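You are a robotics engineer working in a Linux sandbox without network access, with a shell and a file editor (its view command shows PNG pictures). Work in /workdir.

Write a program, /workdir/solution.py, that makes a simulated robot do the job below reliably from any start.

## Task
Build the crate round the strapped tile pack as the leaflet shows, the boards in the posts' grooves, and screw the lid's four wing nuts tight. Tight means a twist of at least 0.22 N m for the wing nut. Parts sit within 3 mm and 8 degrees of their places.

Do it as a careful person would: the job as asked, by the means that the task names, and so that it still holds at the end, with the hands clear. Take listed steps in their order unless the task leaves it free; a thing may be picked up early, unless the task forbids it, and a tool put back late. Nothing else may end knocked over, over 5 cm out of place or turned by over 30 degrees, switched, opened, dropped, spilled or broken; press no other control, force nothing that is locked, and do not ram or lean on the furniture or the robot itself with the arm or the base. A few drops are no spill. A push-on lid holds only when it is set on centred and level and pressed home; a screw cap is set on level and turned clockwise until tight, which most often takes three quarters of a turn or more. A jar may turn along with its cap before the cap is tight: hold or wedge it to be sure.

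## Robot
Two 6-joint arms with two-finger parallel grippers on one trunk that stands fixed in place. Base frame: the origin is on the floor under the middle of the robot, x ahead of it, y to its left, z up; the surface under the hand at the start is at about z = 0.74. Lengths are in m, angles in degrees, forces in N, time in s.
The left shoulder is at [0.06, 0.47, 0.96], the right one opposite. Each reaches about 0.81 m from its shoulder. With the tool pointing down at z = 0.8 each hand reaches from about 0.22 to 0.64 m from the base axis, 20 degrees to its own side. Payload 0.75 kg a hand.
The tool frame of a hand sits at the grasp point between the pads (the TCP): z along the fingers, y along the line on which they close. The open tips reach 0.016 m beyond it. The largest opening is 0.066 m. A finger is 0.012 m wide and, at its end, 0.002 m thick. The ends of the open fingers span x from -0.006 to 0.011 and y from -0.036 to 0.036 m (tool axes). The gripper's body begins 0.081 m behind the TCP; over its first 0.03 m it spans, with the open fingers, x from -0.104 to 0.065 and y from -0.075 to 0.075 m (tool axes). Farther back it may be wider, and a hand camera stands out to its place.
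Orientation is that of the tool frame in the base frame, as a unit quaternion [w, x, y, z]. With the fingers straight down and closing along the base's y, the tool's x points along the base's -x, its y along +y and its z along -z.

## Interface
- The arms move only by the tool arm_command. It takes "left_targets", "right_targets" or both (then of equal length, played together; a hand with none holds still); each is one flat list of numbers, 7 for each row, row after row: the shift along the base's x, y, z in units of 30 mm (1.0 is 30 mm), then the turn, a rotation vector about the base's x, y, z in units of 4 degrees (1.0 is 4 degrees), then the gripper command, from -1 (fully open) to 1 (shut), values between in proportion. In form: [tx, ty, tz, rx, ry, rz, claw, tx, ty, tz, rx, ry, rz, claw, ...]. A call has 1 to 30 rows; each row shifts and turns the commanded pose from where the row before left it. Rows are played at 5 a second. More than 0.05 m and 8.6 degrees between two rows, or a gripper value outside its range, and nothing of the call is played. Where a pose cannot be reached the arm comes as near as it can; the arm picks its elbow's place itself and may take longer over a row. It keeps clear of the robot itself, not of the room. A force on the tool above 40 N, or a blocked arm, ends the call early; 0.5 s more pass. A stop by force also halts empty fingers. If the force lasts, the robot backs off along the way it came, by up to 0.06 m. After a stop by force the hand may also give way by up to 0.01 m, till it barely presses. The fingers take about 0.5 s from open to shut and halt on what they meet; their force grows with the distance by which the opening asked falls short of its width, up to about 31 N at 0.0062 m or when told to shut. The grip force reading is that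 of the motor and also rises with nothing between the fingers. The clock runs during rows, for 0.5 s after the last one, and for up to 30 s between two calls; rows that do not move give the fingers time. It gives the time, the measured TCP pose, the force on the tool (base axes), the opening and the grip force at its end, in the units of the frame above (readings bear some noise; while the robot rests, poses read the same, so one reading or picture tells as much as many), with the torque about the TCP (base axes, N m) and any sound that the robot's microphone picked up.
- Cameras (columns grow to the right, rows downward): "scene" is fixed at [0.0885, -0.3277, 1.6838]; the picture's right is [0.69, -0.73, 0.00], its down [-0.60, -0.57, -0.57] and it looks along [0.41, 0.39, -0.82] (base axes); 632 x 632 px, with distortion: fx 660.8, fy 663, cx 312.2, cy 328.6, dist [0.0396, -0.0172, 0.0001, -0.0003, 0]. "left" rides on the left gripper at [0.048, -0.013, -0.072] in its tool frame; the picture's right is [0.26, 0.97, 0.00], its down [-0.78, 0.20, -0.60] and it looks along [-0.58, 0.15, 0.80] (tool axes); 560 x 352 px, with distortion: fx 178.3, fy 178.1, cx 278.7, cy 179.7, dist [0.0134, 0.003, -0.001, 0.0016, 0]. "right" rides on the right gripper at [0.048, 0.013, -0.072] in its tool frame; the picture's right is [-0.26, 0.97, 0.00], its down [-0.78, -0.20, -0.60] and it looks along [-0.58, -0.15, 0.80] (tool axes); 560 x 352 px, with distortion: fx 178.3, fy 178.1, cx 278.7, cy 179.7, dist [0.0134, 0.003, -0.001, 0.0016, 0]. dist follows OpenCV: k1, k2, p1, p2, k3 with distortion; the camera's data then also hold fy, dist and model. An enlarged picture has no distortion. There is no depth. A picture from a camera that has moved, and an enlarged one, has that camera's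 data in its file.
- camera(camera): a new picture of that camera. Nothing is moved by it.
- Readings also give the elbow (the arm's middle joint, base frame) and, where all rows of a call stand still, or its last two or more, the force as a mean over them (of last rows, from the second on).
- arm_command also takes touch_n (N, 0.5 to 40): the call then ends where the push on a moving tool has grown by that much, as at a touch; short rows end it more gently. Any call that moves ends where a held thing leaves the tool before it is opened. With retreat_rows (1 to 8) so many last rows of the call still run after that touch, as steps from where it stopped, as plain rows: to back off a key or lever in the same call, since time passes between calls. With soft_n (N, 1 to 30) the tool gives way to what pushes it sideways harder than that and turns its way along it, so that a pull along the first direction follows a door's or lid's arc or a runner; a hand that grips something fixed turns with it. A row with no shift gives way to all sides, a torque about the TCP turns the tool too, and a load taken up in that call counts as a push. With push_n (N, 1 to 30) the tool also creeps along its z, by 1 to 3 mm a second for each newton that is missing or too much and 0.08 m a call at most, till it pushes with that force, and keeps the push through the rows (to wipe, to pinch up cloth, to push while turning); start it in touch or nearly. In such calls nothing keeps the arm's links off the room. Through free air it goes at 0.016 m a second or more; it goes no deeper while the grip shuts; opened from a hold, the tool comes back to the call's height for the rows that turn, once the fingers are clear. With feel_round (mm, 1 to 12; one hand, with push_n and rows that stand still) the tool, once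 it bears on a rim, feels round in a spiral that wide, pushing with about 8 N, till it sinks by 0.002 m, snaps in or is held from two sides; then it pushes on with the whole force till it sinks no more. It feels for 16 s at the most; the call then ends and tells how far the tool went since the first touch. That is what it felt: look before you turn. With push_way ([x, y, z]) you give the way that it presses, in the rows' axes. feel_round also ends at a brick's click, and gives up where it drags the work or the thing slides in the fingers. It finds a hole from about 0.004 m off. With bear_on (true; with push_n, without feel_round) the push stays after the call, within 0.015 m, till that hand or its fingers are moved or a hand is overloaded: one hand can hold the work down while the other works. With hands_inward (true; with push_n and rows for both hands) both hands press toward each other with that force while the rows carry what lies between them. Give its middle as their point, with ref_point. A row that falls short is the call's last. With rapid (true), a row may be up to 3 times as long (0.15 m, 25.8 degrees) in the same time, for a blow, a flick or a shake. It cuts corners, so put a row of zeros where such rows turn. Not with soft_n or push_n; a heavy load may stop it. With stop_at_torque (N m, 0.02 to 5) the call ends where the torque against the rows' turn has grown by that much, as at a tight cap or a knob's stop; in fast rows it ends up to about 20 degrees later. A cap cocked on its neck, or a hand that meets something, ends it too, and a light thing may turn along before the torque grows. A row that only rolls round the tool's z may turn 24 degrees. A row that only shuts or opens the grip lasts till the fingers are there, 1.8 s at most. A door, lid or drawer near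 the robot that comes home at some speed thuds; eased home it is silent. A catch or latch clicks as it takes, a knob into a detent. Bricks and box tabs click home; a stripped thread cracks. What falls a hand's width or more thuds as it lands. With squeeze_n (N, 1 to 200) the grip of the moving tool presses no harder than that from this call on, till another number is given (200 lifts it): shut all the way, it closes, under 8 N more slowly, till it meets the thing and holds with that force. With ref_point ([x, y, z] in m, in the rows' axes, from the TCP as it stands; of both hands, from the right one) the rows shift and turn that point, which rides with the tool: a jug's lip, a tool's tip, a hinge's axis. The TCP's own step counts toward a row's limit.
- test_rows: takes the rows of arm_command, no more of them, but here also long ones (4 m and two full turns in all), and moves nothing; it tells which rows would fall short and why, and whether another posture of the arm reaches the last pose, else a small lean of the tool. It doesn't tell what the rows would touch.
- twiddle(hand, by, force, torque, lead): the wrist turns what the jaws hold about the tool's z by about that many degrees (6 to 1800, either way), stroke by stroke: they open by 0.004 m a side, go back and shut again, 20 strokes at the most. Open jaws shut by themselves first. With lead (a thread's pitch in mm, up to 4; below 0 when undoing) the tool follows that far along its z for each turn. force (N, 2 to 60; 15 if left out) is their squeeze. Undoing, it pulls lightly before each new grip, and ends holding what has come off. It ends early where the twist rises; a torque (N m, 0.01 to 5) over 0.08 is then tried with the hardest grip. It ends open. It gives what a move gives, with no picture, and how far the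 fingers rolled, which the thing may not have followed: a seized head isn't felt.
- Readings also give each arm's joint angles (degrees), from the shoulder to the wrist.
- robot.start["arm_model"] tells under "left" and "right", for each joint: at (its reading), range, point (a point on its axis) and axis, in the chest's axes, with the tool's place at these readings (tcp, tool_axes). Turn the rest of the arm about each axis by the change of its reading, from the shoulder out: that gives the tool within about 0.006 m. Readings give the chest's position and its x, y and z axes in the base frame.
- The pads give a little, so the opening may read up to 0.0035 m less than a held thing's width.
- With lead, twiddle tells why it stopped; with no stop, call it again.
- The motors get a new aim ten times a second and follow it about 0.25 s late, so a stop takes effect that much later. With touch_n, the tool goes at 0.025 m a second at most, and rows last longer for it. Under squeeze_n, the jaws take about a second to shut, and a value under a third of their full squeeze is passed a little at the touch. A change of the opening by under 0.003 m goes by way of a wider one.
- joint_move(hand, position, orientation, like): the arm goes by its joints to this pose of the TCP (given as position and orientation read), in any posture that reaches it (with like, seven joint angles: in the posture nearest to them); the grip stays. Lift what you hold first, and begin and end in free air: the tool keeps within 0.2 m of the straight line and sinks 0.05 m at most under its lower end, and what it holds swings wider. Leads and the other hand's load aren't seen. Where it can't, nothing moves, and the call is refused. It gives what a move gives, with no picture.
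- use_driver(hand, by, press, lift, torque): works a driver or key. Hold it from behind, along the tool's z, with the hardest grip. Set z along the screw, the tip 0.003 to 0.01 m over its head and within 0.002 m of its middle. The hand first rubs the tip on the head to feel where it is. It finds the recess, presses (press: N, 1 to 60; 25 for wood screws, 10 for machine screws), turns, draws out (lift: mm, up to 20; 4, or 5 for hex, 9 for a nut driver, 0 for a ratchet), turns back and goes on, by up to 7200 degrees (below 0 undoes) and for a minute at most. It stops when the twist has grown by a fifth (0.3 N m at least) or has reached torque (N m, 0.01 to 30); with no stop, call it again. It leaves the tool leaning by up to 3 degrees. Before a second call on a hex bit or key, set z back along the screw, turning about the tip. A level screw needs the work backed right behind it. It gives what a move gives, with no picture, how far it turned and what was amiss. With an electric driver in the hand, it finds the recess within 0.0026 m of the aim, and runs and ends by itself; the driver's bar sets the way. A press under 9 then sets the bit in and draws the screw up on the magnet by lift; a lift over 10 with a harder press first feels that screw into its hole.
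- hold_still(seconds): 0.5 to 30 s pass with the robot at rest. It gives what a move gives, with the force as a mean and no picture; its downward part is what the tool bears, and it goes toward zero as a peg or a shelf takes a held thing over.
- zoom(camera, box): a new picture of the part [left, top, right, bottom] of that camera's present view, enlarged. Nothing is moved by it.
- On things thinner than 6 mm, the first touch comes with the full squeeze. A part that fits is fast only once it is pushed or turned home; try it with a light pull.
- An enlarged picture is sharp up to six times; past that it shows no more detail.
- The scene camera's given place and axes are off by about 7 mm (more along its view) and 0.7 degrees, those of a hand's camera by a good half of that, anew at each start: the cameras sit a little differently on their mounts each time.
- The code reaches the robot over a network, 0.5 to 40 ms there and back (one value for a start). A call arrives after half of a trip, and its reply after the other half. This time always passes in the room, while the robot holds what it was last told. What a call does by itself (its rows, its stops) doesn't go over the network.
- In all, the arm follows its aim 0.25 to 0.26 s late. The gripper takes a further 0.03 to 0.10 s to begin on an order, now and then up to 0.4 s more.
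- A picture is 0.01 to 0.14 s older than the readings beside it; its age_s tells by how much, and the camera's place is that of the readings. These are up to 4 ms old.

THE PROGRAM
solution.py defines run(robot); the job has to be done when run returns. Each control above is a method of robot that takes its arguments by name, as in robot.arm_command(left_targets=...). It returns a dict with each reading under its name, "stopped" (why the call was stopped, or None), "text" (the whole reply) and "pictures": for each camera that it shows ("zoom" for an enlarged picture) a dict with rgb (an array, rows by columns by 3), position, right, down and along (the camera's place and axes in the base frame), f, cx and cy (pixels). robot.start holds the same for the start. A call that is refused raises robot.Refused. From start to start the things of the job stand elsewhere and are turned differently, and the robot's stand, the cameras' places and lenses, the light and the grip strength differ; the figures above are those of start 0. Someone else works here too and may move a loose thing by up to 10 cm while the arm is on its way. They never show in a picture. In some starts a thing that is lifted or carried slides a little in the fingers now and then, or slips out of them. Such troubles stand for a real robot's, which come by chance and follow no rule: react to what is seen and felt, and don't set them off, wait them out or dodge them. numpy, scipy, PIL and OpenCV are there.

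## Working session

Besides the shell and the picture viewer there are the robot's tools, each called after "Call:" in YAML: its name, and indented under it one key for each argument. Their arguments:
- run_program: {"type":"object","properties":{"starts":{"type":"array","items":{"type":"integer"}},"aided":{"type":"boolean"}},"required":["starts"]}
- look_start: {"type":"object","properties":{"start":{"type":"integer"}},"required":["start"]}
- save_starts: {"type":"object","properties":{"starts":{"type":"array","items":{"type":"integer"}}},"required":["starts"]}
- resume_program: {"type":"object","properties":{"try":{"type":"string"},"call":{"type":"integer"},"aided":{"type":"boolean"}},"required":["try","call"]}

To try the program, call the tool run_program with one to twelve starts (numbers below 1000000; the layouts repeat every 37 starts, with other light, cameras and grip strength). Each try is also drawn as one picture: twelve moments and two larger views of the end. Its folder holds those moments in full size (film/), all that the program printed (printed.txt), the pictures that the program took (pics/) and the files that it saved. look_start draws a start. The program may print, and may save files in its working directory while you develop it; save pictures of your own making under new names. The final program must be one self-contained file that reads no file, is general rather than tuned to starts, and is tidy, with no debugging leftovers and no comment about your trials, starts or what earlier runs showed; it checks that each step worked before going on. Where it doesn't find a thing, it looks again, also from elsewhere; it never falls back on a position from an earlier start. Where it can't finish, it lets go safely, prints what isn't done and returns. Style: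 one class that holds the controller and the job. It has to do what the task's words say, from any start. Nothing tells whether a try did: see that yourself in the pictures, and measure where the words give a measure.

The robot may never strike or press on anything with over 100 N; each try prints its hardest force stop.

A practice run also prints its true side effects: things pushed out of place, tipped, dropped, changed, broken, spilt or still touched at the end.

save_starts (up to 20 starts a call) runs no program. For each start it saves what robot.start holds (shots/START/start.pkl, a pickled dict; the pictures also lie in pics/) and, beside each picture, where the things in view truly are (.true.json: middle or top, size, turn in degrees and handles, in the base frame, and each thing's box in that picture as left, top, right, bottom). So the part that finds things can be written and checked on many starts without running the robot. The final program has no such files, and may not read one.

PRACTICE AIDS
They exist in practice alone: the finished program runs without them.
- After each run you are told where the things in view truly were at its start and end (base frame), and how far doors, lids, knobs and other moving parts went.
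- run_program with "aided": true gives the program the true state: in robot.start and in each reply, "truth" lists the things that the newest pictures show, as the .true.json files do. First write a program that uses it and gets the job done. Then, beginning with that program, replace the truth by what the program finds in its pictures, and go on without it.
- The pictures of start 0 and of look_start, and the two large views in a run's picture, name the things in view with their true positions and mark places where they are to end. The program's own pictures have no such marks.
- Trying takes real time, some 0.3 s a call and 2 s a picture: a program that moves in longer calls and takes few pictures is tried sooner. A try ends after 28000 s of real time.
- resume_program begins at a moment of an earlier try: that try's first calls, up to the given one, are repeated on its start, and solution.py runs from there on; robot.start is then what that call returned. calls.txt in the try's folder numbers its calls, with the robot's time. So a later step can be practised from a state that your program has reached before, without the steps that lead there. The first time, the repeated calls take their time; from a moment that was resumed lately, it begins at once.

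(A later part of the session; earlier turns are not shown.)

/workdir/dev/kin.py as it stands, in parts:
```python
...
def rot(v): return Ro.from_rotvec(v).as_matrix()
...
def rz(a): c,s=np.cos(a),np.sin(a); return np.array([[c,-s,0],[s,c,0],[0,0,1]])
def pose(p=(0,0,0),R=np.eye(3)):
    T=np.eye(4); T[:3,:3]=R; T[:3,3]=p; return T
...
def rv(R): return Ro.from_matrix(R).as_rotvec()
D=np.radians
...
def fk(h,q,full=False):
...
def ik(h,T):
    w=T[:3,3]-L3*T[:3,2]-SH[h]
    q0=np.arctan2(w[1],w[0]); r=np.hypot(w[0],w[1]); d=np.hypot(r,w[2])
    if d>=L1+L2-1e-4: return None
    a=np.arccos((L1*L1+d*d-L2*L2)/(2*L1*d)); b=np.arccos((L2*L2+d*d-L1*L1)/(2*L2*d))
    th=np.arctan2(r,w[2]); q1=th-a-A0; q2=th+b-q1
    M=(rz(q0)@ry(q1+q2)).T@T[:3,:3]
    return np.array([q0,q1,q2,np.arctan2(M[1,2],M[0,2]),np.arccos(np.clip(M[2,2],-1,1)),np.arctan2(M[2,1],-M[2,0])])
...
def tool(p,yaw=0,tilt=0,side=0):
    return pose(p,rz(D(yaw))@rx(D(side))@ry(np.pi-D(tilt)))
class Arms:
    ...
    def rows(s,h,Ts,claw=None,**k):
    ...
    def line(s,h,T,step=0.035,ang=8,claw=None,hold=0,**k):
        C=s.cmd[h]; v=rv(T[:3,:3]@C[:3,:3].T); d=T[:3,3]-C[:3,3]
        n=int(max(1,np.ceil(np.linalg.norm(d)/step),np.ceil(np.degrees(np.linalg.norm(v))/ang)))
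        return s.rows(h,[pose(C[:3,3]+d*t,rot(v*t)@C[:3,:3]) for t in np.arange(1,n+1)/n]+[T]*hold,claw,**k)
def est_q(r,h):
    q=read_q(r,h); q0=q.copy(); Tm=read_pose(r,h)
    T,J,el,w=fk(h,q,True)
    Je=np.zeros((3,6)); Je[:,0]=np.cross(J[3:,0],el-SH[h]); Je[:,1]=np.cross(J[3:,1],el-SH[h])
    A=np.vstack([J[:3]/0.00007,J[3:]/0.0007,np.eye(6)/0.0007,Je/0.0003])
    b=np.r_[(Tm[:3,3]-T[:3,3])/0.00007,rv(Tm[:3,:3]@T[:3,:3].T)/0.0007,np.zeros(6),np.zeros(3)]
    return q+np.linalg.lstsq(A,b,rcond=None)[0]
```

```bash
cd /workdir/dev; cat > t4.py <<'E'
import pickle
from kin import *
np.set_printoptions(precision=2,suppress=True,linewidth=220)
out=pickle.load(open(f'../runs/006_start8/data.pkl','rb'))
for p in (0,1):
    d=out[p*78:(p+1)*78]
    for i,(q,n,r) in enumerate(d[:24]+d[38:50]):
        qa=est_q(r,'left'); T,J,_,_=fk('left',qa,True); tau=J.T@np.r_[r['left_contact_force'],r['left_ft_torque']]
        C=fk('left',q)
        print(i,n,np.degrees(q-qa),'tau',-tau,'dp',(C[:3,3]-T[:3,3])*1000,np.degrees(rv(C[:3,:3]@T[:3,:3].T)),'%.1f'%r['time'])
E
python3 t4.py
```

```text
0 1 [-0.6   0.11  0.85  1.11 -1.29 -0.68] tau [0.17 1.   3.74 0.3  1.4  0.08] dp [ 0.69  0.71 -4.91] [ 1.06 -0.39 -0.16] 7.2
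1 1 [-0.65 -0.29  0.86  0.9  -1.35 -0.95] tau [-0.13  0.5   3.94 -0.01  1.89  0.01] dp [ 0.52 -0.28 -2.87] [ 0.82 -0.83  0.08] 7.9
2 1 [-0.68 -0.69  1.07  1.13 -1.47 -0.72] tau [0.3  0.38 4.82 0.34 2.5  0.05] dp [-0.25  0.4  -1.92] [ 1.03 -1.15 -0.25] 8.7
3 1 [-0.66 -0.85  1.09  1.16 -1.39 -1.03] tau [0.3  0.4  4.84 0.25 2.55 0.01] dp [-0.71  0.61 -1.19] [ 1.05 -1.22  0.06] 9.4
4 1 [-0.71 -0.85  1.13  1.23 -1.44 -0.78] tau [0.12 0.26 4.64 0.15 2.55 0.06] dp [-0.7   0.56 -1.36] [ 1.12 -1.23 -0.27] 10.1
5 1 [-0.8  -0.8   1.08  1.19 -1.36 -1.12] tau [0.34 0.42 4.67 0.28 2.4  0.05] dp [-0.7  -0.01 -1.3 ] [ 1.06 -1.16 -0.02] 10.8
6 1 [-1.02 -0.38  0.39  0.91 -0.74 -1.47] tau [-0.12 -1.09 -0.32 -0.25  0.88 -0.05] dp [ 0.57 -2.05  0.06] [ 0.8  -0.82  0.2 ] 11.6
7 1 [-0.98  0.04 -0.13  0.9  -0.76 -1.19] tau [-0.18 -1.75 -3.35 -0.25 -0.66 -0.07] dp [ 3.29 -2.    0.58] [ 0.81 -0.91 -0.02] 12.3
8 1 [-0.99  0.49  0.02  0.9  -0.81 -1.43] tau [-0.13 -1.26 -4.2  -0.23 -1.49 -0.07] dp [ 3.01 -2.09 -2.44] [ 0.83 -0.36  0.21] 13.0
9 1 [-0.95  0.85 -0.06  1.02 -0.84 -1.31] tau [ 0.02 -1.01 -4.73 -0.12 -2.05 -0.07] dp [ 3.76 -1.51 -3.89] [ 0.97 -0.11  0.13] 13.7
10 1 [-0.82  0.84 -0.11  0.76 -0.72 -0.91] tau [ 0.09 -1.3  -5.31 -0.09 -2.26 -0.04] dp [ 3.49 -1.76 -3.67] [ 0.73 -0.02 -0.08] 14.5
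11 1 [-0.64  0.8  -0.1   0.5  -0.6  -0.9 ] tau [-0.17 -1.22 -4.93 -0.32 -2.04 -0.07] dp [ 3.   -1.73 -3.54] [0.49 0.07 0.16] 15.2
12 1 [-0.79  0.96 -0.35  0.72 -0.38 -0.83] tau [-0.24 -1.2  -4.93 -0.35 -2.04 -0.03] dp [ 3.51 -1.78 -3.1 ] [ 0.72  0.19 -0.11] 15.9
13 1 [-0.66  0.76 -0.04  0.5  -0.67 -0.95] tau [-0.66 -1.16 -5.02 -0.67 -2.12 -0.06] dp [ 2.93 -1.83 -3.73] [0.51 0.04 0.2 ] 16.6
14 1 [-0.81  0.87 -0.13  0.62 -0.54 -0.87] tau [-0.15 -1.15 -5.   -0.36 -2.11 -0.02] dp [ 2.91 -2.25 -3.91] [ 0.64  0.18 -0.06] 17.4
15 1 [-0.66  0.72 -0.01  0.51 -0.75 -0.82] tau [-0.15 -1.17 -4.91 -0.42 -2.05 -0.04] dp [ 2.99 -1.89 -3.76] [ 0.52 -0.05  0.08] 18.1
16 1 [-0.9   0.76 -0.09  0.7  -0.55 -1.2 ] tau [-0.1  -1.24 -5.02 -0.43 -2.08 -0.03] dp [ 2.6  -2.47 -3.65] [0.74 0.12 0.18] 18.8
17 1 [-0.78  0.72 -0.    0.49 -0.72 -0.72] tau [-0.02 -1.04 -4.72 -0.38 -2.02 -0.06] dp [ 2.76 -2.56 -3.89] [ 0.52 -0.01 -0.11] 19.6
18 1 [-0.4   0.29  0.7   0.89 -1.12 -0.27] tau [0.23 0.69 1.91 0.35 0.45 0.03] dp [ 0.98  0.92 -5.3 ] [ 0.88 -0.19 -0.25] 20.3
19 1 [-0.84 -0.11  0.98  1.2  -1.32 -1.06] tau [0.12 0.98 3.56 0.38 1.28 0.07] dp [-0.08 -0.17 -4.67] [ 1.19 -0.5   0.03] 21.0
20 1 [-0.66 -0.53  0.77  1.13 -1.11 -0.62] tau [-0.18  0.23  4.49  0.16  2.44  0.07] dp [-0.13  0.49 -1.38] [ 1.06 -0.93 -0.24] 21.7
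21 1 [-0.64 -0.72  0.71  1.12 -1.   -0.79] tau [0.23 0.42 4.92 0.41 2.54 0.06] dp [-0.36  0.59 -0.08] [ 1.04 -1.06 -0.06] 22.5
22 1 [-0.63 -0.74  0.84  1.01 -1.25 -0.73] tau [0.11 0.46 4.93 0.28 2.55 0.03] dp [-0.09  0.25 -0.61] [ 0.92 -1.21 -0.1 ] 23.2
23 1 [-0.8  -0.74  0.84  1.09 -1.13 -0.93] tau [0.17 0.04 4.37 0.32 2.44 0.06] dp [-0.53 -0.28 -0.59] [ 1.01 -1.08 -0.1 ] 23.9
24 3 [-0.83  0.87 -0.32  0.52 -0.5  -1.17] tau [-0.2  -0.9  -4.61 -0.39 -2.08 -0.03] dp [ 3.76 -2.67 -2.8 ] [0.49 0.08 0.28] 35.4
25 3 [-0.64  1.08  0.74  1.09 -1.16 -1.1 ] tau [-0.24  1.46  2.32 -0.09  0.21 -0.02] dp [ 1.13  0.35 -9.07] [1.07 0.58 0.16] 36.5
26 3 [-0.67 -0.36  0.14  0.72 -0.62 -1.16] tau [ 0.26 -1.13  0.01  0.03  1.16 -0.06] dp [ 1.23 -0.94  1.05] [ 0.66 -0.87  0.32] 37.7
27 9 [-0.88  0.99 -0.25  1.01 -0.67 -0.71] tau [-0.35 -0.91 -4.51 -0.14 -2.14  0.03] dp [ 3.99 -1.28 -3.75] [ 0.99 -0.   -0.41] 40.0
28 6 [-0.44  0.72  0.14  0.64 -1.19 -1.03] tau [ 0.09 -0.41 -3.11 -0.2  -2.11 -0.08] dp [ 3.85 -0.29 -4.42] [ 0.6  -0.35  0.45] 41.7
29 2 [-1.06  0.08  0.88  1.31 -0.81 -1.33] tau [-0.22  0.64  3.5  -0.14  2.2  -0.05] dp [-1.3  -0.72 -4.72] [ 1.3   0.03 -0.09] 42.6
30 2 [-0.47 -0.53 -0.27  0.8  -1.14 -0.91] tau [ 0.09 -2.54 -2.74 -0.04 -0.53 -0.06] dp [ 4.84 -0.07  4.39] [ 0.62 -2.    0.25] 43.6
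31 3 [-0.74  0.87 -0.26  1.1  -1.15 -1.46] tau [ 0.26 -1.22 -5.07  0.06 -2.93 -0.05] dp [ 5.93 -0.52 -2.95] [ 0.97 -0.62  0.47] 44.7
32 6 [-0.8   0.8  -0.09  0.83 -0.64 -0.8 ] tau [-0.19 -0.61 -3.14 -0.46 -1.47 -0.1 ] dp [ 2.99 -1.54 -3.8 ] [ 0.81  0.06 -0.15] 46.4
33 3 [-0.6  -0.71  0.87  1.07 -0.64 -0.57] tau [-0.02  0.38  4.65  0.25  3.11  0.03] dp [-2.36  0.97 -1.08] [ 1.06 -0.53 -0.25] 47.5
34 6 [-0.62  0.91 -0.22  1.11 -1.1  -0.85] tau [ 0.01 -1.03 -5.09  0.21 -2.97 -0.01] dp [ 5.56  0.26 -3.5 ] [ 1.07 -0.5  -0.06] 49.3
35 5 [-0.29  0.95  0.02  0.63 -1.02 -0.71] tau [ 0.35 -0.3  -2.36  0.14 -1.72 -0.02] dp [ 4.05  0.5  -5.01] [ 0.62 -0.08  0.26] 50.8
0 1 [-0.32 -0.52  0.62  1.22 -0.9  -0.37] tau [0.11 2.56 3.19 0.21 1.81 0.04] dp [1.43 0.25 2.07] [ 0.41 -1.34  0.18] 99.4
1 1 [-0.33 -0.92  0.26  1.42 -0.56 -0.33] tau [0.36 2.8  5.3  0.22 3.85 0.04] dp [1.46 0.96 7.86] [ 0.32 -1.79  0.13] 100.2
2 1 [-0.3  -1.33  0.89  1.23 -1.17 -0.26] tau [0.15 2.06 3.86 0.13 2.75 0.05] dp [1.23 0.66 8.71] [-0.06 -2.01  0.06] 100.9
3 1 [-0.27 -1.69  0.83  1.25 -1.12 -0.18] tau [0.72 2.51 5.56 0.35 4.23 0.02] dp [ 1.28  1.15 12.54] [-0.23 -2.32  0.  ] 101.6
4 1 [-0.34 -2.05  1.12  1.45 -1.32 -0.61] tau [0.28 2.52 6.6  0.15 5.27 0.03] dp [ 0.98  1.4  14.55] [-0.3  -2.62  0.35] 102.5
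5 1 [-0.28 -2.28  0.78  1.33 -0.95 -0.51] tau [0.45 2.05 6.91 0.2  5.78 0.05] dp [ 0.75  1.76 18.61] [-0.49 -2.71  0.29] 103.2
6 1 [-0.41 -1.8  -0.01  0.84 -0.29 -0.74] tau [ 0.19 -2.3  -0.06 -0.05  1.37 -0.04] dp [-0.71 -0.92 18.02] [-0.72 -2.12  0.37] 103.9
7 1 [-0.49 -1.38 -0.59  0.87 -0.14 -0.84] tau [-0.37 -4.3  -3.89 -0.23 -1.43 -0.04] dp [ 0.06 -2.33 17.14] [-0.71 -2.13  0.4 ] 104.6
8 1 [-0.5  -0.98 -0.38  0.8  -0.36 -0.41] tau [-0.46 -3.77 -5.16 -0.27 -3.09 -0.07] dp [ 0.1  -2.8  12.15] [-0.48 -1.82 -0.04] 105.4
9 1 [-0.5  -0.6  -0.26  0.9  -0.47 -0.51] tau [-0.14 -4.19 -6.28 -0.16 -4.04 -0.03] dp [ 0.5  -2.62  7.75] [-0.18 -1.56  0.09] 106.1
10 1 [-0.56 -0.21 -0.08  0.83 -0.66 -0.59] tau [-0.64 -4.2  -7.31 -0.43 -5.2  -0.06] dp [ 0.27 -3.46  2.92] [-0.01 -1.19  0.12] 106.8
11 1 [-0.49  0.21 -0.53  0.74 -0.24 -0.51] tau [ 0.08 -3.77 -7.03 -0.18 -5.15 -0.06] dp [ 0.57 -3.29  1.17] [ 0.16 -0.84  0.1 ] 107.5
12 1 [-0.64  0.05  0.01  0.86 -0.7  -0.59] tau [-0.36 -4.21 -7.91 -0.32 -5.94 -0.02] dp [-0.15 -4.   -0.21] [ 0.2  -0.96  0.07] 108.3
13 1 [-0.6   0.16 -0.15  0.93 -0.55 -0.56] tau [-0.43 -3.99 -7.57 -0.38 -5.75 -0.03] dp [ 0.24 -3.48 -0.48] [ 0.33 -0.93  0.09] 109.0
14 1 [-0.46  0.53 -0.76  0.63  0.03 -0.5 ] tau [ 0.4  -1.81 -4.89 -0.04 -4.15 -0.06] dp [ 0.33 -3.3  -0.9 ] [ 0.31 -0.49  0.11] 109.9
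15 1 [-0.48  0.14 -0.22  0.73 -0.48 -0.41] tau [-0.55 -4.48 -7.91 -0.51 -5.93 -0.06] dp [ 0.4  -3.12 -0.07] [ 0.18 -0.83  0.04] 110.6
16 1 [-0.54  0.48 -0.76  0.75 -0.11 -0.47] tau [ 0.26 -3.93 -7.63 -0.23 -5.94 -0.02] dp [ 0.36 -3.79 -0.51] [ 0.29 -0.71  0.03] 111.4
17 1 [-0.55  0.61 -0.93  0.81  0.13 -0.4 ] tau [-0.07 -2.42 -5.02 -0.31 -4.06 -0.06] dp [ 0.18 -3.52 -0.93] [ 0.47 -0.61 -0.05] 112.1
18 1 [-0.37  0.07  0.01  1.31 -0.73  0.03] tau [-0.   -4.17 -7.81 -0.14 -6.09  0.04] dp [ 2.54 -0.87 -0.71] [ 0.59 -1.33 -0.17] 112.9
19 1 [-0.18 -0.31  0.58  0.92 -1.11 -0.14] tau [ 0.16  2.08  1.51  0.17  0.25 -0.01] dp [ 2.47 -0.19  0.14] [ 0.15 -1.2   0.14] 113.7
20 1 [-0.2  -0.72  0.38  1.23 -0.69 -0.17] tau [0.05 3.92 5.52 0.28 3.61 0.04] dp [2.14 1.3  5.03] [ 0.29 -1.54  0.16] 114.4
21 1 [-0.21 -1.08  0.75  1.08 -1.   -0.27] tau [0.39 3.3  5.72 0.32 4.18 0.02] dp [1.56 0.91 6.69] [-0.02 -1.67  0.22] 115.1
22 1 [-0.21 -1.47  0.25  1.03 -0.48 -0.24] tau [0.44 0.77 3.31 0.3  3.17 0.03] dp [ 1.03  1.19 13.1 ] [-0.28 -1.93  0.15] 116.0
23 1 [-0.22 -1.88  0.89  1.13 -1.24 -0.07] tau [0.27 0.8  3.2  0.24 2.91 0.03] dp [ 1.58  1.01 13.89] [-0.51 -2.43 -0.01] 116.8
24 6 [-0.55  0.36 -0.18  0.89 -0.35 -0.65] tau [-0.37 -2.11 -5.23 -0.28 -4.03 -0.02] dp [ 0.17 -2.82 -2.35] [ 0.56 -0.66  0.16] 128.8
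25 2 [-0.13 -0.72  0.08  0.84 -0.87 -0.38] tau [ 0.46  0.48  0.9   0.06  0.55 -0.05] dp [2.64 0.01 7.49] [-0.34 -1.63  0.39] 129.8
26 6 [-0.51 -0.73  0.38  1.13 -0.57 -0.36] tau [-0.26 -0.26 -0.44 -0.   -0.16 -0.01] dp [-0.4  -1.08  5.4 ] [ 0.25 -1.37  0.  ] 131.5
27 5 [-0.27 -2.23  0.72  0.89 -0.59 -0.4 ] tau [ 0.24  2.8   7.32  0.03  6.36 -0.05] dp [-0.93  1.41 17.59] [-0.64 -2.16  0.24] 133.0
28 3 [-0.11 -1.08  0.07  0.67 -0.96 -0.41] tau [ 0.87 -4.47 -5.9   0.13 -3.69 -0.03] dp [ 2.49 -0.28 10.71] [-0.72 -1.92  0.42] 134.2
29 2 [-0.47  0.28  0.64  0.84 -0.47 -0.25] tau [-0.04  3.68  3.26 -0.05  1.44  0.05] dp [-1.05 -1.3  -6.25] [ 0.91 -0.14 -0.1 ] 135.2
30 2 [-0.22 -2.16  1.02  1.21 -1.36 -0.41] tau [-0.09  2.65  7.03  0.18  5.82  0.03] dp [ 1.35  1.52 16.05] [-0.62 -2.65  0.36] 136.1
31 6 [-0.44  0.18 -0.27  1.14 -1.03 -0.44] tau [-0.76 -3.72 -7.33 -0.25 -6.05 -0.01] dp [ 3.14 -3.06  0.5 ] [ 0.12 -1.52  0.14] 137.8
32 6 [-0.21 -1.35  0.31  1.06 -0.8  -0.18] tau [ 0.34 -3.4  -3.76  0.19 -2.01  0.06] dp [ 1.58  0.73 12.31] [-0.32 -2.06  0.11] 139.6
33 6 [-0.54 -1.14 -0.04  0.9  -0.47 -0.34] tau [-0.35 -0.39  0.98 -0.25  1.26 -0.06] dp [-0.76 -2.22 11.7 ] [-0.35 -1.79 -0.06] 141.4
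34 5 [-0.3  -2.19  0.59  1.4  -0.77 -0.5 ] tau [0.01 2.88 7.74 0.11 6.46 0.01] dp [ 0.63  1.86 18.77] [-0.42 -2.67  0.35] 142.9
35 6 [-0.41 -1.42  0.26  1.07 -0.85 -0.33] tau [ 0.34 -4.98 -5.75  0.12 -3.23  0.05] dp [ 0.62 -0.88 13.06] [-0.42 -2.21  0.05] 144.6
```

```bash
cd /workdir/dev; cat > t4.py <<'E'
import pickle
from kin import *
np.set_printoptions(precision=2,suppress=True,linewidth=220)
out=pickle.load(open(f'../runs/006_start8/data.pkl','rb'))
for p in (0,1):
    d=out[p*78:(p+1)*78]
    for i,(q,n,r) in enumerate(d[:32]):
        qa=est_q(r,'left'); T,J,el,w=fk('left',qa,True); F=np.array(r['left_contact_force']); M=np.array(r['left_ft_torque'])
        tau=J.T@np.r_[F,M+np.cross(w-T[:3,3],F)]
        tau2=J.T@np.r_[F,np.cross(w-T[:3,3],F)]
        print(i,np.degrees(q-qa),'tau',-tau,-tau2[:3],'moved',np.degrees(qa-qp) if i else '')
        qp=qa
E
python3 t4.py
```

```text
0 [-0.6   0.11  0.85  1.11 -1.29 -0.68] tau [ 0.19 -0.77  1.97  0.11 -0.38  0.08] [ 0.27 -0.4   2.34] moved 
1 [-0.65 -0.29  0.86  0.9  -1.35 -0.95] tau [-0.14 -1.74  1.71  0.08 -0.35  0.01] [-0.13 -1.39  2.05] moved [ 0.31 -0.01  0.66  0.71 -0.61  0.61]
2 [-0.68 -0.69  1.07  1.13 -1.47 -0.72] tau [ 0.29 -2.51  1.93  0.13 -0.4   0.05] [ 0.34 -2.12  2.33] moved [ 0.28 -0.02  0.46  0.26 -0.54  0.1 ]
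3 [-0.66 -0.85  1.09  1.16 -1.39 -1.03] tau [ 0.25 -2.5   1.95  0.09 -0.35  0.01] [ 0.26 -2.15  2.3 ] moved [ 0.23 -0.26  0.65  0.47 -0.75  0.64]
4 [-0.71 -0.85  1.13  1.23 -1.44 -0.78] tau [ 0.06 -2.59  1.79  0.1  -0.3   0.06] [ 0.12 -2.29  2.09] moved [ 0.3  -0.42  0.63  0.43 -0.61  0.09]
5 [-0.8  -0.8   1.08  1.19 -1.36 -1.12] tau [ 0.25 -2.34  1.91  0.11 -0.37  0.05] [ 0.31 -1.97  2.28] moved [ 0.33 -0.46  0.72  0.54 -0.75  0.67]
6 [-1.02 -0.38  0.39  0.91 -0.74 -1.47] tau [-0.13 -1.6  -0.84 -0.14  0.37 -0.05] [-0.19 -1.97 -1.2 ] moved [-0.03  0.    0.02 -0.22  0.05  0.01]
7 [-0.98  0.04 -0.13  0.9  -0.76 -1.19] tau [-0.16 -0.74 -2.34 -0.13  0.35 -0.07] [-0.23 -1.09 -2.68] moved [-0.29 -0.01 -0.15 -0.49  0.68 -0.61]
8 [-0.99  0.49  0.02  0.9  -0.81 -1.43] tau [-0.11  0.62 -2.31 -0.13  0.4  -0.07] [-0.18  0.23 -2.7 ] moved [-0.23 -0.03 -0.82 -0.5   0.72 -0.1 ]
9 [-0.95  0.85 -0.06  1.02 -0.84 -1.31] tau [ 0.02  1.39 -2.33 -0.09  0.35 -0.07] [-0.05  1.04 -2.67] moved [-0.3   0.05 -0.59 -0.62  0.7  -0.45]
10 [-0.82  0.84 -0.11  0.76 -0.72 -0.91] tau [ 0.08  1.29 -2.72 -0.11  0.32 -0.04] [ 0.04  0.96 -3.05] moved [-0.38  0.43 -0.62 -0.24  0.54 -0.74]
11 [-0.64  0.8  -0.1   0.5  -0.6  -0.9 ] tau [-0.19  1.17 -2.54 -0.12  0.35 -0.07] [-0.26  0.82 -2.89] moved [-0.43  0.46 -0.68 -0.25  0.55 -0.34]
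12 [-0.79  0.96 -0.35  0.72 -0.38 -0.83] tau [-0.29  1.21 -2.52 -0.09  0.37 -0.03] [-0.31  0.84 -2.89] moved [-0.1   0.25 -0.41 -0.72  0.45 -0.41]
13 [-0.66  0.76 -0.04  0.5  -0.67 -0.95] tau [-0.73  1.34 -2.53 -0.09  0.37 -0.06] [-0.78  0.97 -2.9 ] moved [-0.38  0.62 -0.98 -0.28  0.96 -0.21]
14 [-0.81  0.87 -0.13  0.62 -0.54 -0.87] tau [-0.24  1.34 -2.51 -0.13  0.37 -0.02] [-0.25  0.96 -2.88] moved [-0.09  0.3  -0.58 -0.62  0.54 -0.41]
15 [-0.66  0.72 -0.01  0.51 -0.75 -0.82] tau [-0.26  1.25 -2.5  -0.14  0.36 -0.04] [-0.29  0.89 -2.86] moved [-0.4   0.57 -0.79 -0.39  0.87 -0.38]
16 [-0.9   0.76 -0.09  0.7  -0.55 -1.2 ] tau [-0.24  1.2  -2.58 -0.15  0.36 -0.03] [-0.26  0.84 -2.94] moved [-0.01  0.37 -0.58 -0.69  0.47  0.05]
17 [-0.78  0.72 -0.    0.49 -0.72 -0.72] tau [-0.17  1.32 -2.35 -0.13  0.35 -0.06] [-0.21  0.97 -2.7 ] moved [-0.38  0.46 -0.76 -0.29  0.84 -0.81]
18 [-0.4   0.29  0.7   0.89 -1.12 -0.27] tau [ 0.28 -0.09  1.13  0.11 -0.33  0.03] [0.29 0.24 1.46] moved [-0.12  0.01 -0.04  0.1  -0.27 -0.12]
19 [-0.84 -0.11  0.98  1.2  -1.32 -1.06] tau [ 0.22 -0.69  1.89  0.13 -0.39  0.07] [ 0.27 -0.3   2.28] moved [ 0.69 -0.02  0.39  0.19 -0.46  1.12]
20 [-0.66 -0.53  0.77  1.13 -1.11 -0.62] tau [-0.06 -2.53  1.73  0.09 -0.33  0.07] [ 0.   -2.2   2.06] moved [ 0.07  0.    0.88  0.58 -0.88 -0.1 ]
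21 [-0.64 -0.72  0.71  1.12 -1.   -0.79] tau [ 0.35 -2.51  1.99  0.09 -0.38  0.06] [ 0.4  -2.12  2.38] moved [ 0.23 -0.23  0.72  0.51 -0.77  0.5 ]
22 [-0.63 -0.74  0.84  1.01 -1.25 -0.73] tau [ 0.19 -2.44  2.03  0.1  -0.35  0.03] [ 0.21 -2.09  2.38] moved [ 0.24 -0.39  0.53  0.61 -0.41  0.27]
23 [-0.8  -0.74  0.84  1.09 -1.13 -0.93] tau [ 0.22 -2.78  1.55  0.12 -0.37  0.06] [ 0.27 -2.4   1.93] moved [ 0.41 -0.42  0.67  0.42 -0.79  0.53]
24 [-0.53 -0.72  0.84  0.93 -1.15 -0.68] tau [ 0.11 -2.63  1.76  0.01 -0.37  0.01] [ 0.12 -2.26  2.13] moved [-0.01 -0.43  0.66  0.67 -0.64  0.09]
25 [-0.58 -0.84  0.96  0.91 -1.17 -0.92] tau [ 0.24 -2.66  1.68  0.09 -0.37  0.05] [ 0.29 -2.29  2.05] moved [ 0.3  -0.3   0.55  0.51 -0.65  0.56]
26 [-0.88 -0.76  0.93  1.3  -1.1  -1.1 ] tau [ 0.21 -2.29  1.99  0.13 -0.25 -0.  ] [ 0.21 -2.04  2.25] moved [ 0.56 -0.5   0.7   0.11 -0.74  0.51]
27 [-0.67 -0.74  0.95  1.19 -1.17 -0.76] tau [ 0.16 -2.49  1.71  0.08 -0.39  0.08] [ 0.24 -2.1   2.1 ] moved [ 0.03 -0.43  0.64  0.61 -0.59 -0.  ]
28 [-0.71 -0.76  1.04  1.23 -1.27 -1.1 ] tau [ 0.33 -2.52  1.93  0.13 -0.35  0.06] [ 0.4  -2.18  2.28] moved [ 0.29 -0.4   0.58  0.46 -0.57  0.67]
29 [-0.76 -0.68  0.92  1.31 -1.21 -1.33] tau [ 0.22 -2.57  1.77  0.12 -0.39  0.1 ] [ 0.33 -2.18  2.15] moved [ 0.3  -0.5   0.79  0.42 -0.73  0.56]
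30 [-0.86 -0.66  0.88  1.31 -1.19 -1.43] tau [ 0.35 -2.19  1.44  0.1  -0.35  0.05] [ 0.41 -1.84  1.79] moved [ 0.1  -0.02  0.04 -0.   -0.02  0.1 ]
31 [-0.86 -0.61  0.81  1.31 -1.13 -1.43] tau [ 0.24 -2.45  1.44  0.1  -0.35  0.04] [ 0.29 -2.1   1.79] moved [ 0.   -0.05  0.06 -0.   -0.06 -0.  ]
0 [-0.32 -0.52  0.62  1.22 -0.9  -0.37] tau [ 0.14  0.49  1.11  0.14 -0.27  0.04] [0.15 0.75 1.38] moved 
1 [-0.33 -0.92  0.26  1.42 -0.56 -0.33] tau [ 0.38 -1.4   1.11  0.05 -0.35  0.04] [ 0.41 -1.05  1.46] moved [ 0.26 -0.02  1.02  0.3  -1.01  0.29]
2 [-0.3  -1.33  0.89  1.23 -1.17 -0.26] tau [ 0.14 -1.01  0.79  0.06 -0.32  0.05] [ 0.18 -0.69  1.11] moved [ 0.22 -0.    0.04  0.69 -0.05  0.26]
3 [-0.27 -1.69  0.83  1.25 -1.12 -0.18] tau [ 0.64 -2.08  0.96  0.11 -0.37  0.02] [ 0.64 -1.72  1.33] moved [ 0.22 -0.06  0.72  0.47 -0.72  0.26]
4 [-0.34 -2.05  1.12  1.45 -1.32 -0.61] tau [ 0.2  -3.15  0.93  0.08 -0.4   0.03] [ 0.22 -2.75  1.33] moved [ 0.32 -0.06  0.38  0.3  -0.46  0.76]
5 [-0.28 -2.28  0.78  1.33 -0.95 -0.51] tau [ 0.28 -4.11  0.75  0.1  -0.39  0.05] [ 0.32 -3.73  1.13] moved [ 0.19 -0.18  1.    0.62 -1.04  0.23]
6 [-0.41 -1.8  -0.01  0.84 -0.29 -0.74] tau [ 0.15 -3.33 -1.1  -0.12  0.33 -0.04] [ 0.12 -3.66 -1.43] moved [-0.11 -0.06  0.12 -0.01  0.01 -0.11]
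7 [-0.49 -1.38 -0.59  0.87 -0.14 -0.84] tau [-0.33 -2.49 -2.07 -0.12  0.38 -0.04] [-0.36 -2.87 -2.46] moved [-0.17 -0.   -0.09 -0.53  0.51 -0.23]
8 [-0.5  -0.98 -0.38  0.8  -0.36 -0.41] tau [-0.4  -0.33 -1.72 -0.11  0.35 -0.07] [-0.45 -0.68 -2.07] moved [-0.24  0.02 -0.87 -0.43  0.89 -0.77]
9 [-0.5  -0.6  -0.26  0.9  -0.47 -0.51] tau [-0.14  0.23 -1.86 -0.1   0.38 -0.03] [-0.15 -0.15 -2.24] moved [-0.25  0.03 -0.79 -0.6   0.78 -0.22]
10 [-0.56 -0.21 -0.08  0.83 -0.66 -0.59] tau [-0.66  1.34 -1.77 -0.16  0.34 -0.06] [-0.69  1.   -2.11] moved [-0.19  0.03 -0.85 -0.42  0.85 -0.26]
11 [-0.49  0.21 -0.53  0.74 -0.24 -0.51] tau [-0.01  1.74 -1.52 -0.14  0.35 -0.06] [-0.04  1.38 -1.87] moved [-0.32 -0.   -0.21 -0.41  0.25 -0.42]
12 [-0.64  0.05  0.01  0.86 -0.7  -0.59] tau [-0.5   2.08 -1.62 -0.1   0.35 -0.02] [-0.49  1.73 -1.97] moved [-0.11  0.58 -1.21 -0.62  1.12 -0.25]
13 [-0.6   0.16 -0.15  0.93 -0.55 -0.56] tau [-0.62  2.09 -1.49 -0.1   0.34 -0.03] [-0.62  1.75 -1.83] moved [-0.29  0.31 -0.51 -0.58  0.52 -0.36]
14 [-0.46  0.53 -0.76  0.63  0.03 -0.5 ] tau [ 0.21  2.59 -0.49 -0.09  0.26 -0.06] [ 0.17  2.33 -0.75] moved [-0.38  0.04 -0.05 -0.19  0.09 -0.4 ]
15 [-0.48  0.14 -0.22  0.73 -0.48 -0.41] tau [-0.83  1.81 -1.63 -0.12  0.36 -0.06] [-0.85  1.44 -1.99] moved [-0.23  0.8  -1.21 -0.6   1.17 -0.42]
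16 [-0.54  0.48 -0.76  0.75 -0.11 -0.47] tau [-0.12  2.39 -1.31 -0.12  0.39 -0.02] [-0.1  2.  -1.7] moved [-0.19  0.08 -0.13 -0.52  0.3  -0.27]
17 [-0.55  0.61 -0.93  0.81  0.13 -0.4 ] tau [-0.35  1.83 -0.76 -0.12  0.2  -0.06] [-0.38  1.62 -0.97] moved [-0.24  0.29 -0.49 -0.56  0.43 -0.4 ]
18 [-0.37  0.07  0.01  1.31 -0.73  0.03] tau [-0.43  2.25 -1.39  0.08  0.35  0.04] [-0.38  1.9  -1.74] moved [ 0.07  0.12 -0.27 -0.    0.2  -0.1 ]
19 [-0.18 -0.31  0.58  0.92 -1.11 -0.14] tau [ 0.18  1.43  0.86  0.07 -0.4  -0.01] [0.14 1.83 1.26] moved [ 0.06 -0.03  0.1   0.9  -0.29  0.5 ]
20 [-0.2  -0.72  0.38  1.23 -0.69 -0.17] tau [ 0.24 -0.08  1.53  0.12 -0.39  0.04] [0.24 0.31 1.92] moved [ 0.27 -0.01  0.87  0.18 -1.09  0.36]
21 [-0.21 -1.08  0.75  1.08 -1.   -0.27] tau [ 0.55 -1.25  1.17  0.07 -0.38  0.02] [ 0.54 -0.88  1.55] moved [ 0.27 -0.05  0.29  0.65 -0.35  0.43]
22 [-0.21 -1.47  0.25  1.03 -0.48 -0.24] tau [ 0.51 -2.34  0.19  0.1   0.05  0.03] [ 0.53 -2.4   0.14] moved [ 0.24 -0.03  1.17  0.55 -1.19  0.3 ]
23 [-0.22 -1.88  0.89  1.13 -1.24 -0.07] tau [ 0.33 -2.31  0.09  0.11 -0.2   0.03] [ 0.34 -2.11  0.29] moved [ 0.26 -0.01  0.03  0.41  0.1   0.17]
24 [-0.19 -2.24  0.56  1.01 -0.78 -0.07] tau [ 0.2  -3.78  1.09  0.11 -0.32 -0.03] [ 0.15 -3.46  1.41] moved [ 0.22 -0.05  1.    0.62 -1.12  0.33]
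25 [-0.25 -1.82 -0.16  1.06 -0.3  -0.01] tau [ 0.19 -3.97  0.87  0.11 -0.35  0.01] [ 0.18 -3.62  1.22] moved [ 0.31 -0.84  1.39  0.45 -1.15  0.28]
26 [-0.23 -2.22  0.51  1.06 -0.95 -0.48] tau [ 0.5  -3.95  0.02  0.09 -0.37  0.04] [ 0.53 -3.58  0.39] moved [ 0.23 -0.02 -0.    0.5  -0.01  0.8 ]
27 [-0.24 -2.16  0.44  1.21 -0.81 -0.34] tau [ 0.39 -4.1   1.04  0.09 -0.4   0.05] [ 0.43 -3.7   1.44] moved [ 0.27 -0.47  0.74  0.36 -0.81  0.2 ]
28 [-0.22 -2.53  1.04  1.2  -1.42 -0.33] tau [ 0.35 -4.1   0.59  0.05 -0.4   0.02] [ 0.37 -3.71  0.99] moved [ 0.23 -0.05  0.06  0.51 -0.05  0.32]
29 [-0.29 -2.28  0.81  1.35 -1.14 -0.18] tau [ 0.06 -4.59  0.81  0.12 -0.35  0.02] [ 0.07 -4.24  1.16] moved [ 0.31 -0.67  0.9   0.35 -0.94  0.19]
30 [-0.28 -2.27  0.8   1.31 -1.17 -0.23] tau [-0.11 -3.72  1.14  0.1  -0.37  0.08] [-0.04 -3.35  1.52] moved [-0.01 -0.01  0.01  0.04  0.02  0.05]
31 [-0.28 -2.25  0.76  1.31 -1.15 -0.24] tau [-0.16 -4.06  0.88  0.08 -0.35  0.02] [-0.14 -3.71  1.23] moved [ 0.01 -0.03  0.04  0.   -0.02  0.  ]
```

```bash
cd /workdir; cat > solution.py <<'E'
import sys,pickle,time; sys.path.insert(0,'/workdir/dev')
from kin import *
np.set_printoptions(precision=2,suppress=True,linewidth=220)
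def run(robot):
    A=Arms(robot); h='left'; A.line('right',tool([0.25,-0.60,1.1],-20))
    P=tool([0.50,0.12,1.0],-40,10); A.line(h,P,hold=2)
    x,y,z,w=Ro.from_matrix(P[:3,:3]).as_quat()
    r=robot.joint_move(hand=h,position=[float(v) for v in P[:3,3]],orientation=[float(v) for v in (w,x,y,z)]); print(r['text'][-300:], r['time']); A.r=r
    def show(tag):
        r=A.r; q=ik(h,A.cmd[h]); qa=est_q(r,h); T,J,el,w=fk(h,qa,True); F=np.array(r['left_contact_force']); M=np.array(r['left_ft_torque'])
        tau=J.T@np.r_[F,M+np.cross(w-T[:3,3],F)]; C=A.cmd[h]
        print(tag,np.degrees(q-qa),'tau',-tau,'dp',P[:3,:3].T@(C[:3,3]-T[:3,3])*1000,P[:3,:3].T@np.degrees(rv(C[:3,:3]@T[:3,:3].T)))
    show('jm'); q0=ik(h,P)
    rad=rz(D(-40))[:,0]; tan=rz(D(-40))[:,1]
    def series(tag,f,n=14):
        A.rows(h,[f(t) for t in (-20,-40,-60,-40,-20,0,0)]); show(tag+'0')
        for i in range(1,n): A.rows(h,[f(i)]); show(tag)
        A.line(h,P)
    series('rad',lambda t:pose(rad*0.0003*t)@P)
    series('pit',lambda t:pose(P[:3,3],rot(tan*D(0.1)*t)@P[:3,:3]))
    series('wr',lambda t:fk(h,q0+D(np.array([0,0,0,0,0.1,0]))*t))
    series('dn',lambda t:pose([0,0,-0.0007*t])@P)
    series('tan',lambda t:pose(tan*0.0003*t)@P)
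E
```

```text
(no output)
```

Call:
run_program:
  starts: [8]

```text
start 8: the program ran to its end; ended at 67 s after 78 calls; force stops 0; side effects: none; picture: runs/007_start8/film.png
truly, at the start (base frame, m): crate base middle [0.4, 0.048, 0.815], turned 176.0 degrees; strapped tile pack middle [0.423, 0.412, 0.79], turned 28.0 degrees; grooved post middle [0.27, 0.51, 0.792], turned -73.0 degrees; grooved post middle [0.353, 0.282, 0.792], turned -101.0 degrees; grooved post middle [0.591, 0.091, 0.792], turned -68.0 degrees; grooved post middle [0.559, 0.397, 0.792], turned 172.0 degrees; long side board middle [0.486, 0.269, 0.774], turned -109.0 degrees; long side board middle [0.523, 0.256, 0.774], turned -109.0 degrees; long side board middle [0.561, 0.243, 0.774], turned -109.0 degrees; long side board middle [0.599, 0.23, 0.774], turned -109.0 degrees; short side board middle [0.311, -0.256, 0.774], turned 10.0 degrees; short side board middle [0.304, -0.217, 0.774], turned 10.0 degrees; short side board middle [0.297, -0.178, 0.774], turned 10.0 degrees; short side board middle [0.29, -0.138, 0.774], turned 10.0 degrees; crate lid middle [0.458, -0.175, 0.756], turned -93.0 degrees; wing nut middle [0.381, -0.353, 0.75], turned -72.0 degrees
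truly, at the end (base frame, m): crate base middle [0.4, 0.048, 0.815], turned 176.0 degrees; strapped tile pack middle [0.423, 0.412, 0.79], turned 28.0 degrees; grooved post middle [0.27, 0.51, 0.792], turned -73.0 degrees; grooved post middle [0.353, 0.282, 0.792], turned -101.0 degrees; grooved post middle [0.591, 0.091, 0.792], turned -68.0 degrees; grooved post middle [0.559, 0.397, 0.792], turned 172.0 degrees; long side board middle [0.486, 0.269, 0.774], turned -109.0 degrees; long side board middle [0.523, 0.256, 0.774], turned -109.0 degrees; long side board middle [0.561, 0.243, 0.774], turned -109.0 degrees; long side board middle [0.599, 0.23, 0.774], turned -109.0 degrees; short side board middle [0.311, -0.256, 0.774], turned 10.0 degrees; short side board middle [0.304, -0.217, 0.774], turned 10.0 degrees; short side board middle [0.297, -0.178, 0.774], turned 10.0 degrees; short side board middle [0.29, -0.138, 0.774], turned 10.0 degrees; crate lid middle [0.458, -0.175, 0.756], turned -93.0 degrees; wing nut middle [0.381, -0.353, 0.75], turned -72.0 degrees
 0.14 -24.03] [-0.09 -2.76 -0.2 ]
dn [-0.   -2.45  0.12  0.04 -0.38 -0.21] tau [-0.22 -2.67  0.52  0.05 -0.32 -0.01] dp [ -4.1    0.14 -23.24] [-0.12 -2.71 -0.19]
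dn [-0.   -2.45  0.25  0.04 -0.37 -0.21] tau [-0.24 -3.08  0.94  0.08 -0.34 -0.01] dp [ -3.56   0.12 -22.53] [-0.12 -2.57 -0.19]
dn [ 0.02 -2.44 -0.05  0.05 -0.24 -0.2 ] tau [ 0.05 -2.88  1.29  0.06 -0.36  0.02] dp [ -4.34   0.4  -23.98] [-0.13 -2.73 -0.2 ]
dn [ 0.03 -2.43  0.06  0.05 -0.36 -0.19] tau [-0.29 -3.8   0.7   0.02 -0.34 -0.02] dp [ -4.31   0.46 -23.29] [-0.13 -2.73 -0.21]
dn [ 0.02 -2.45  0.22  0.05 -0.45 -0.2 ] tau [-0.2  -2.79  1.17  0.06 -0.38 -0.02] dp [ -4.     0.41 -22.65] [-0.13 -2.67 -0.2 ]
tan0 [ 0.25 -2.13 -0.82 -0.2   0.04  0.14] tau [ 0.46 -2.15 -2.1  -0.11  0.36  0.04] dp [ -5.7    1.81 -24.98] [ 0.09 -2.92 -0.12]
tan [ 0.21 -2.11 -0.8  -0.2   0.03  0.08] tau [ 0.42 -2.59 -1.61 -0.15  0.11  0.  ] dp [ -5.6    1.4  -24.62] [ 0.09 -2.88 -0.13]
tan [ 0.22 -2.11 -0.79 -0.17  0.02  0.1 ] tau [ 0.47 -2.29 -1.38 -0.08  0.12  0.04] dp [ -5.59   1.56 -24.57] [ 0.06 -2.88 -0.11]
tan [ 0.24 -2.09 -0.77 -0.18  0.02  0.13] tau [ 0.95 -2.31 -1.26 -0.06  0.08  0.03] dp [ -5.49   1.8  -24.3 ] [ 0.06 -2.85 -0.11]
tan [ 0.28 -2.08 -0.72 -0.2   0.07  0.16] tau [ 0.05 -2.42 -1.3  -0.1   0.05  0.03] dp [ -5.11   2.05 -23.97] [ 0.08 -2.74 -0.12]
tan [ 0.25 -2.08 -0.66 -0.19  0.03  0.11] tau [ 0.5  -1.9  -1.8  -0.13  0.29  0.01] dp [ -4.99   1.77 -23.69] [ 0.08 -2.72 -0.13]
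tan [ 0.28 -2.05 -0.65 -0.2   0.01  0.15] tau [ 0.27 -1.6  -1.55 -0.09  0.24  0.05] dp [ -4.93   2.07 -23.32] [ 0.08 -2.69 -0.13]
tan [ 0.31 -2.02 -0.64 -0.23  0.04  0.16] tau [ 0.61 -1.68 -1.43 -0.14  0.21  0.04] dp [ -4.77   2.31 -23.03] [ 0.1  -2.63 -0.16]
tan [ 0.34 -2.02 -0.57 -0.23 -0.02  0.19] tau [ 0.32 -1.42 -1.15 -0.08  0.24  0.03] dp [ -4.68   2.55 -22.6 ] [ 0.1  -2.61 -0.15]
tan [ 0.24 -1.99 -0.63 -0.24  0.02  0.11] tau [ 0.16 -2.07 -0.43 -0.13  0.1  -0.02] dp [ -4.8    1.57 -22.69] [ 0.12 -2.62 -0.14]
tan [ 0.26 -1.97 -0.66 -0.21  0.04  0.13] tau [ 0.71 -2.61 -0.72 -0.11  0.09  0.03] dp [ -4.76   1.81 -22.57] [ 0.09 -2.59 -0.13]
tan [ 0.28 -1.95 -0.65 -0.2   0.03  0.16] tau [ 0.64 -2.52 -0.69 -0.11  0.06  0.02] dp [ -4.73   2.07 -22.38] [ 0.07 -2.57 -0.12]
tan [ 0.25 -1.96 -0.58 -0.21  0.01  0.11] tau [ 0.26 -1.17 -1.5  -0.11  0.26  0.03] dp [ -4.57   1.7  -22.11] [ 0.09 -2.54 -0.14]
tan [ 0.27 -1.94 -0.57 -0.22  0.01  0.14] tau [ 0.7  -0.97 -1.35 -0.1   0.22  0.01] dp [ -4.47   1.94 -21.84] [ 0.09 -2.51 -0.14]
```

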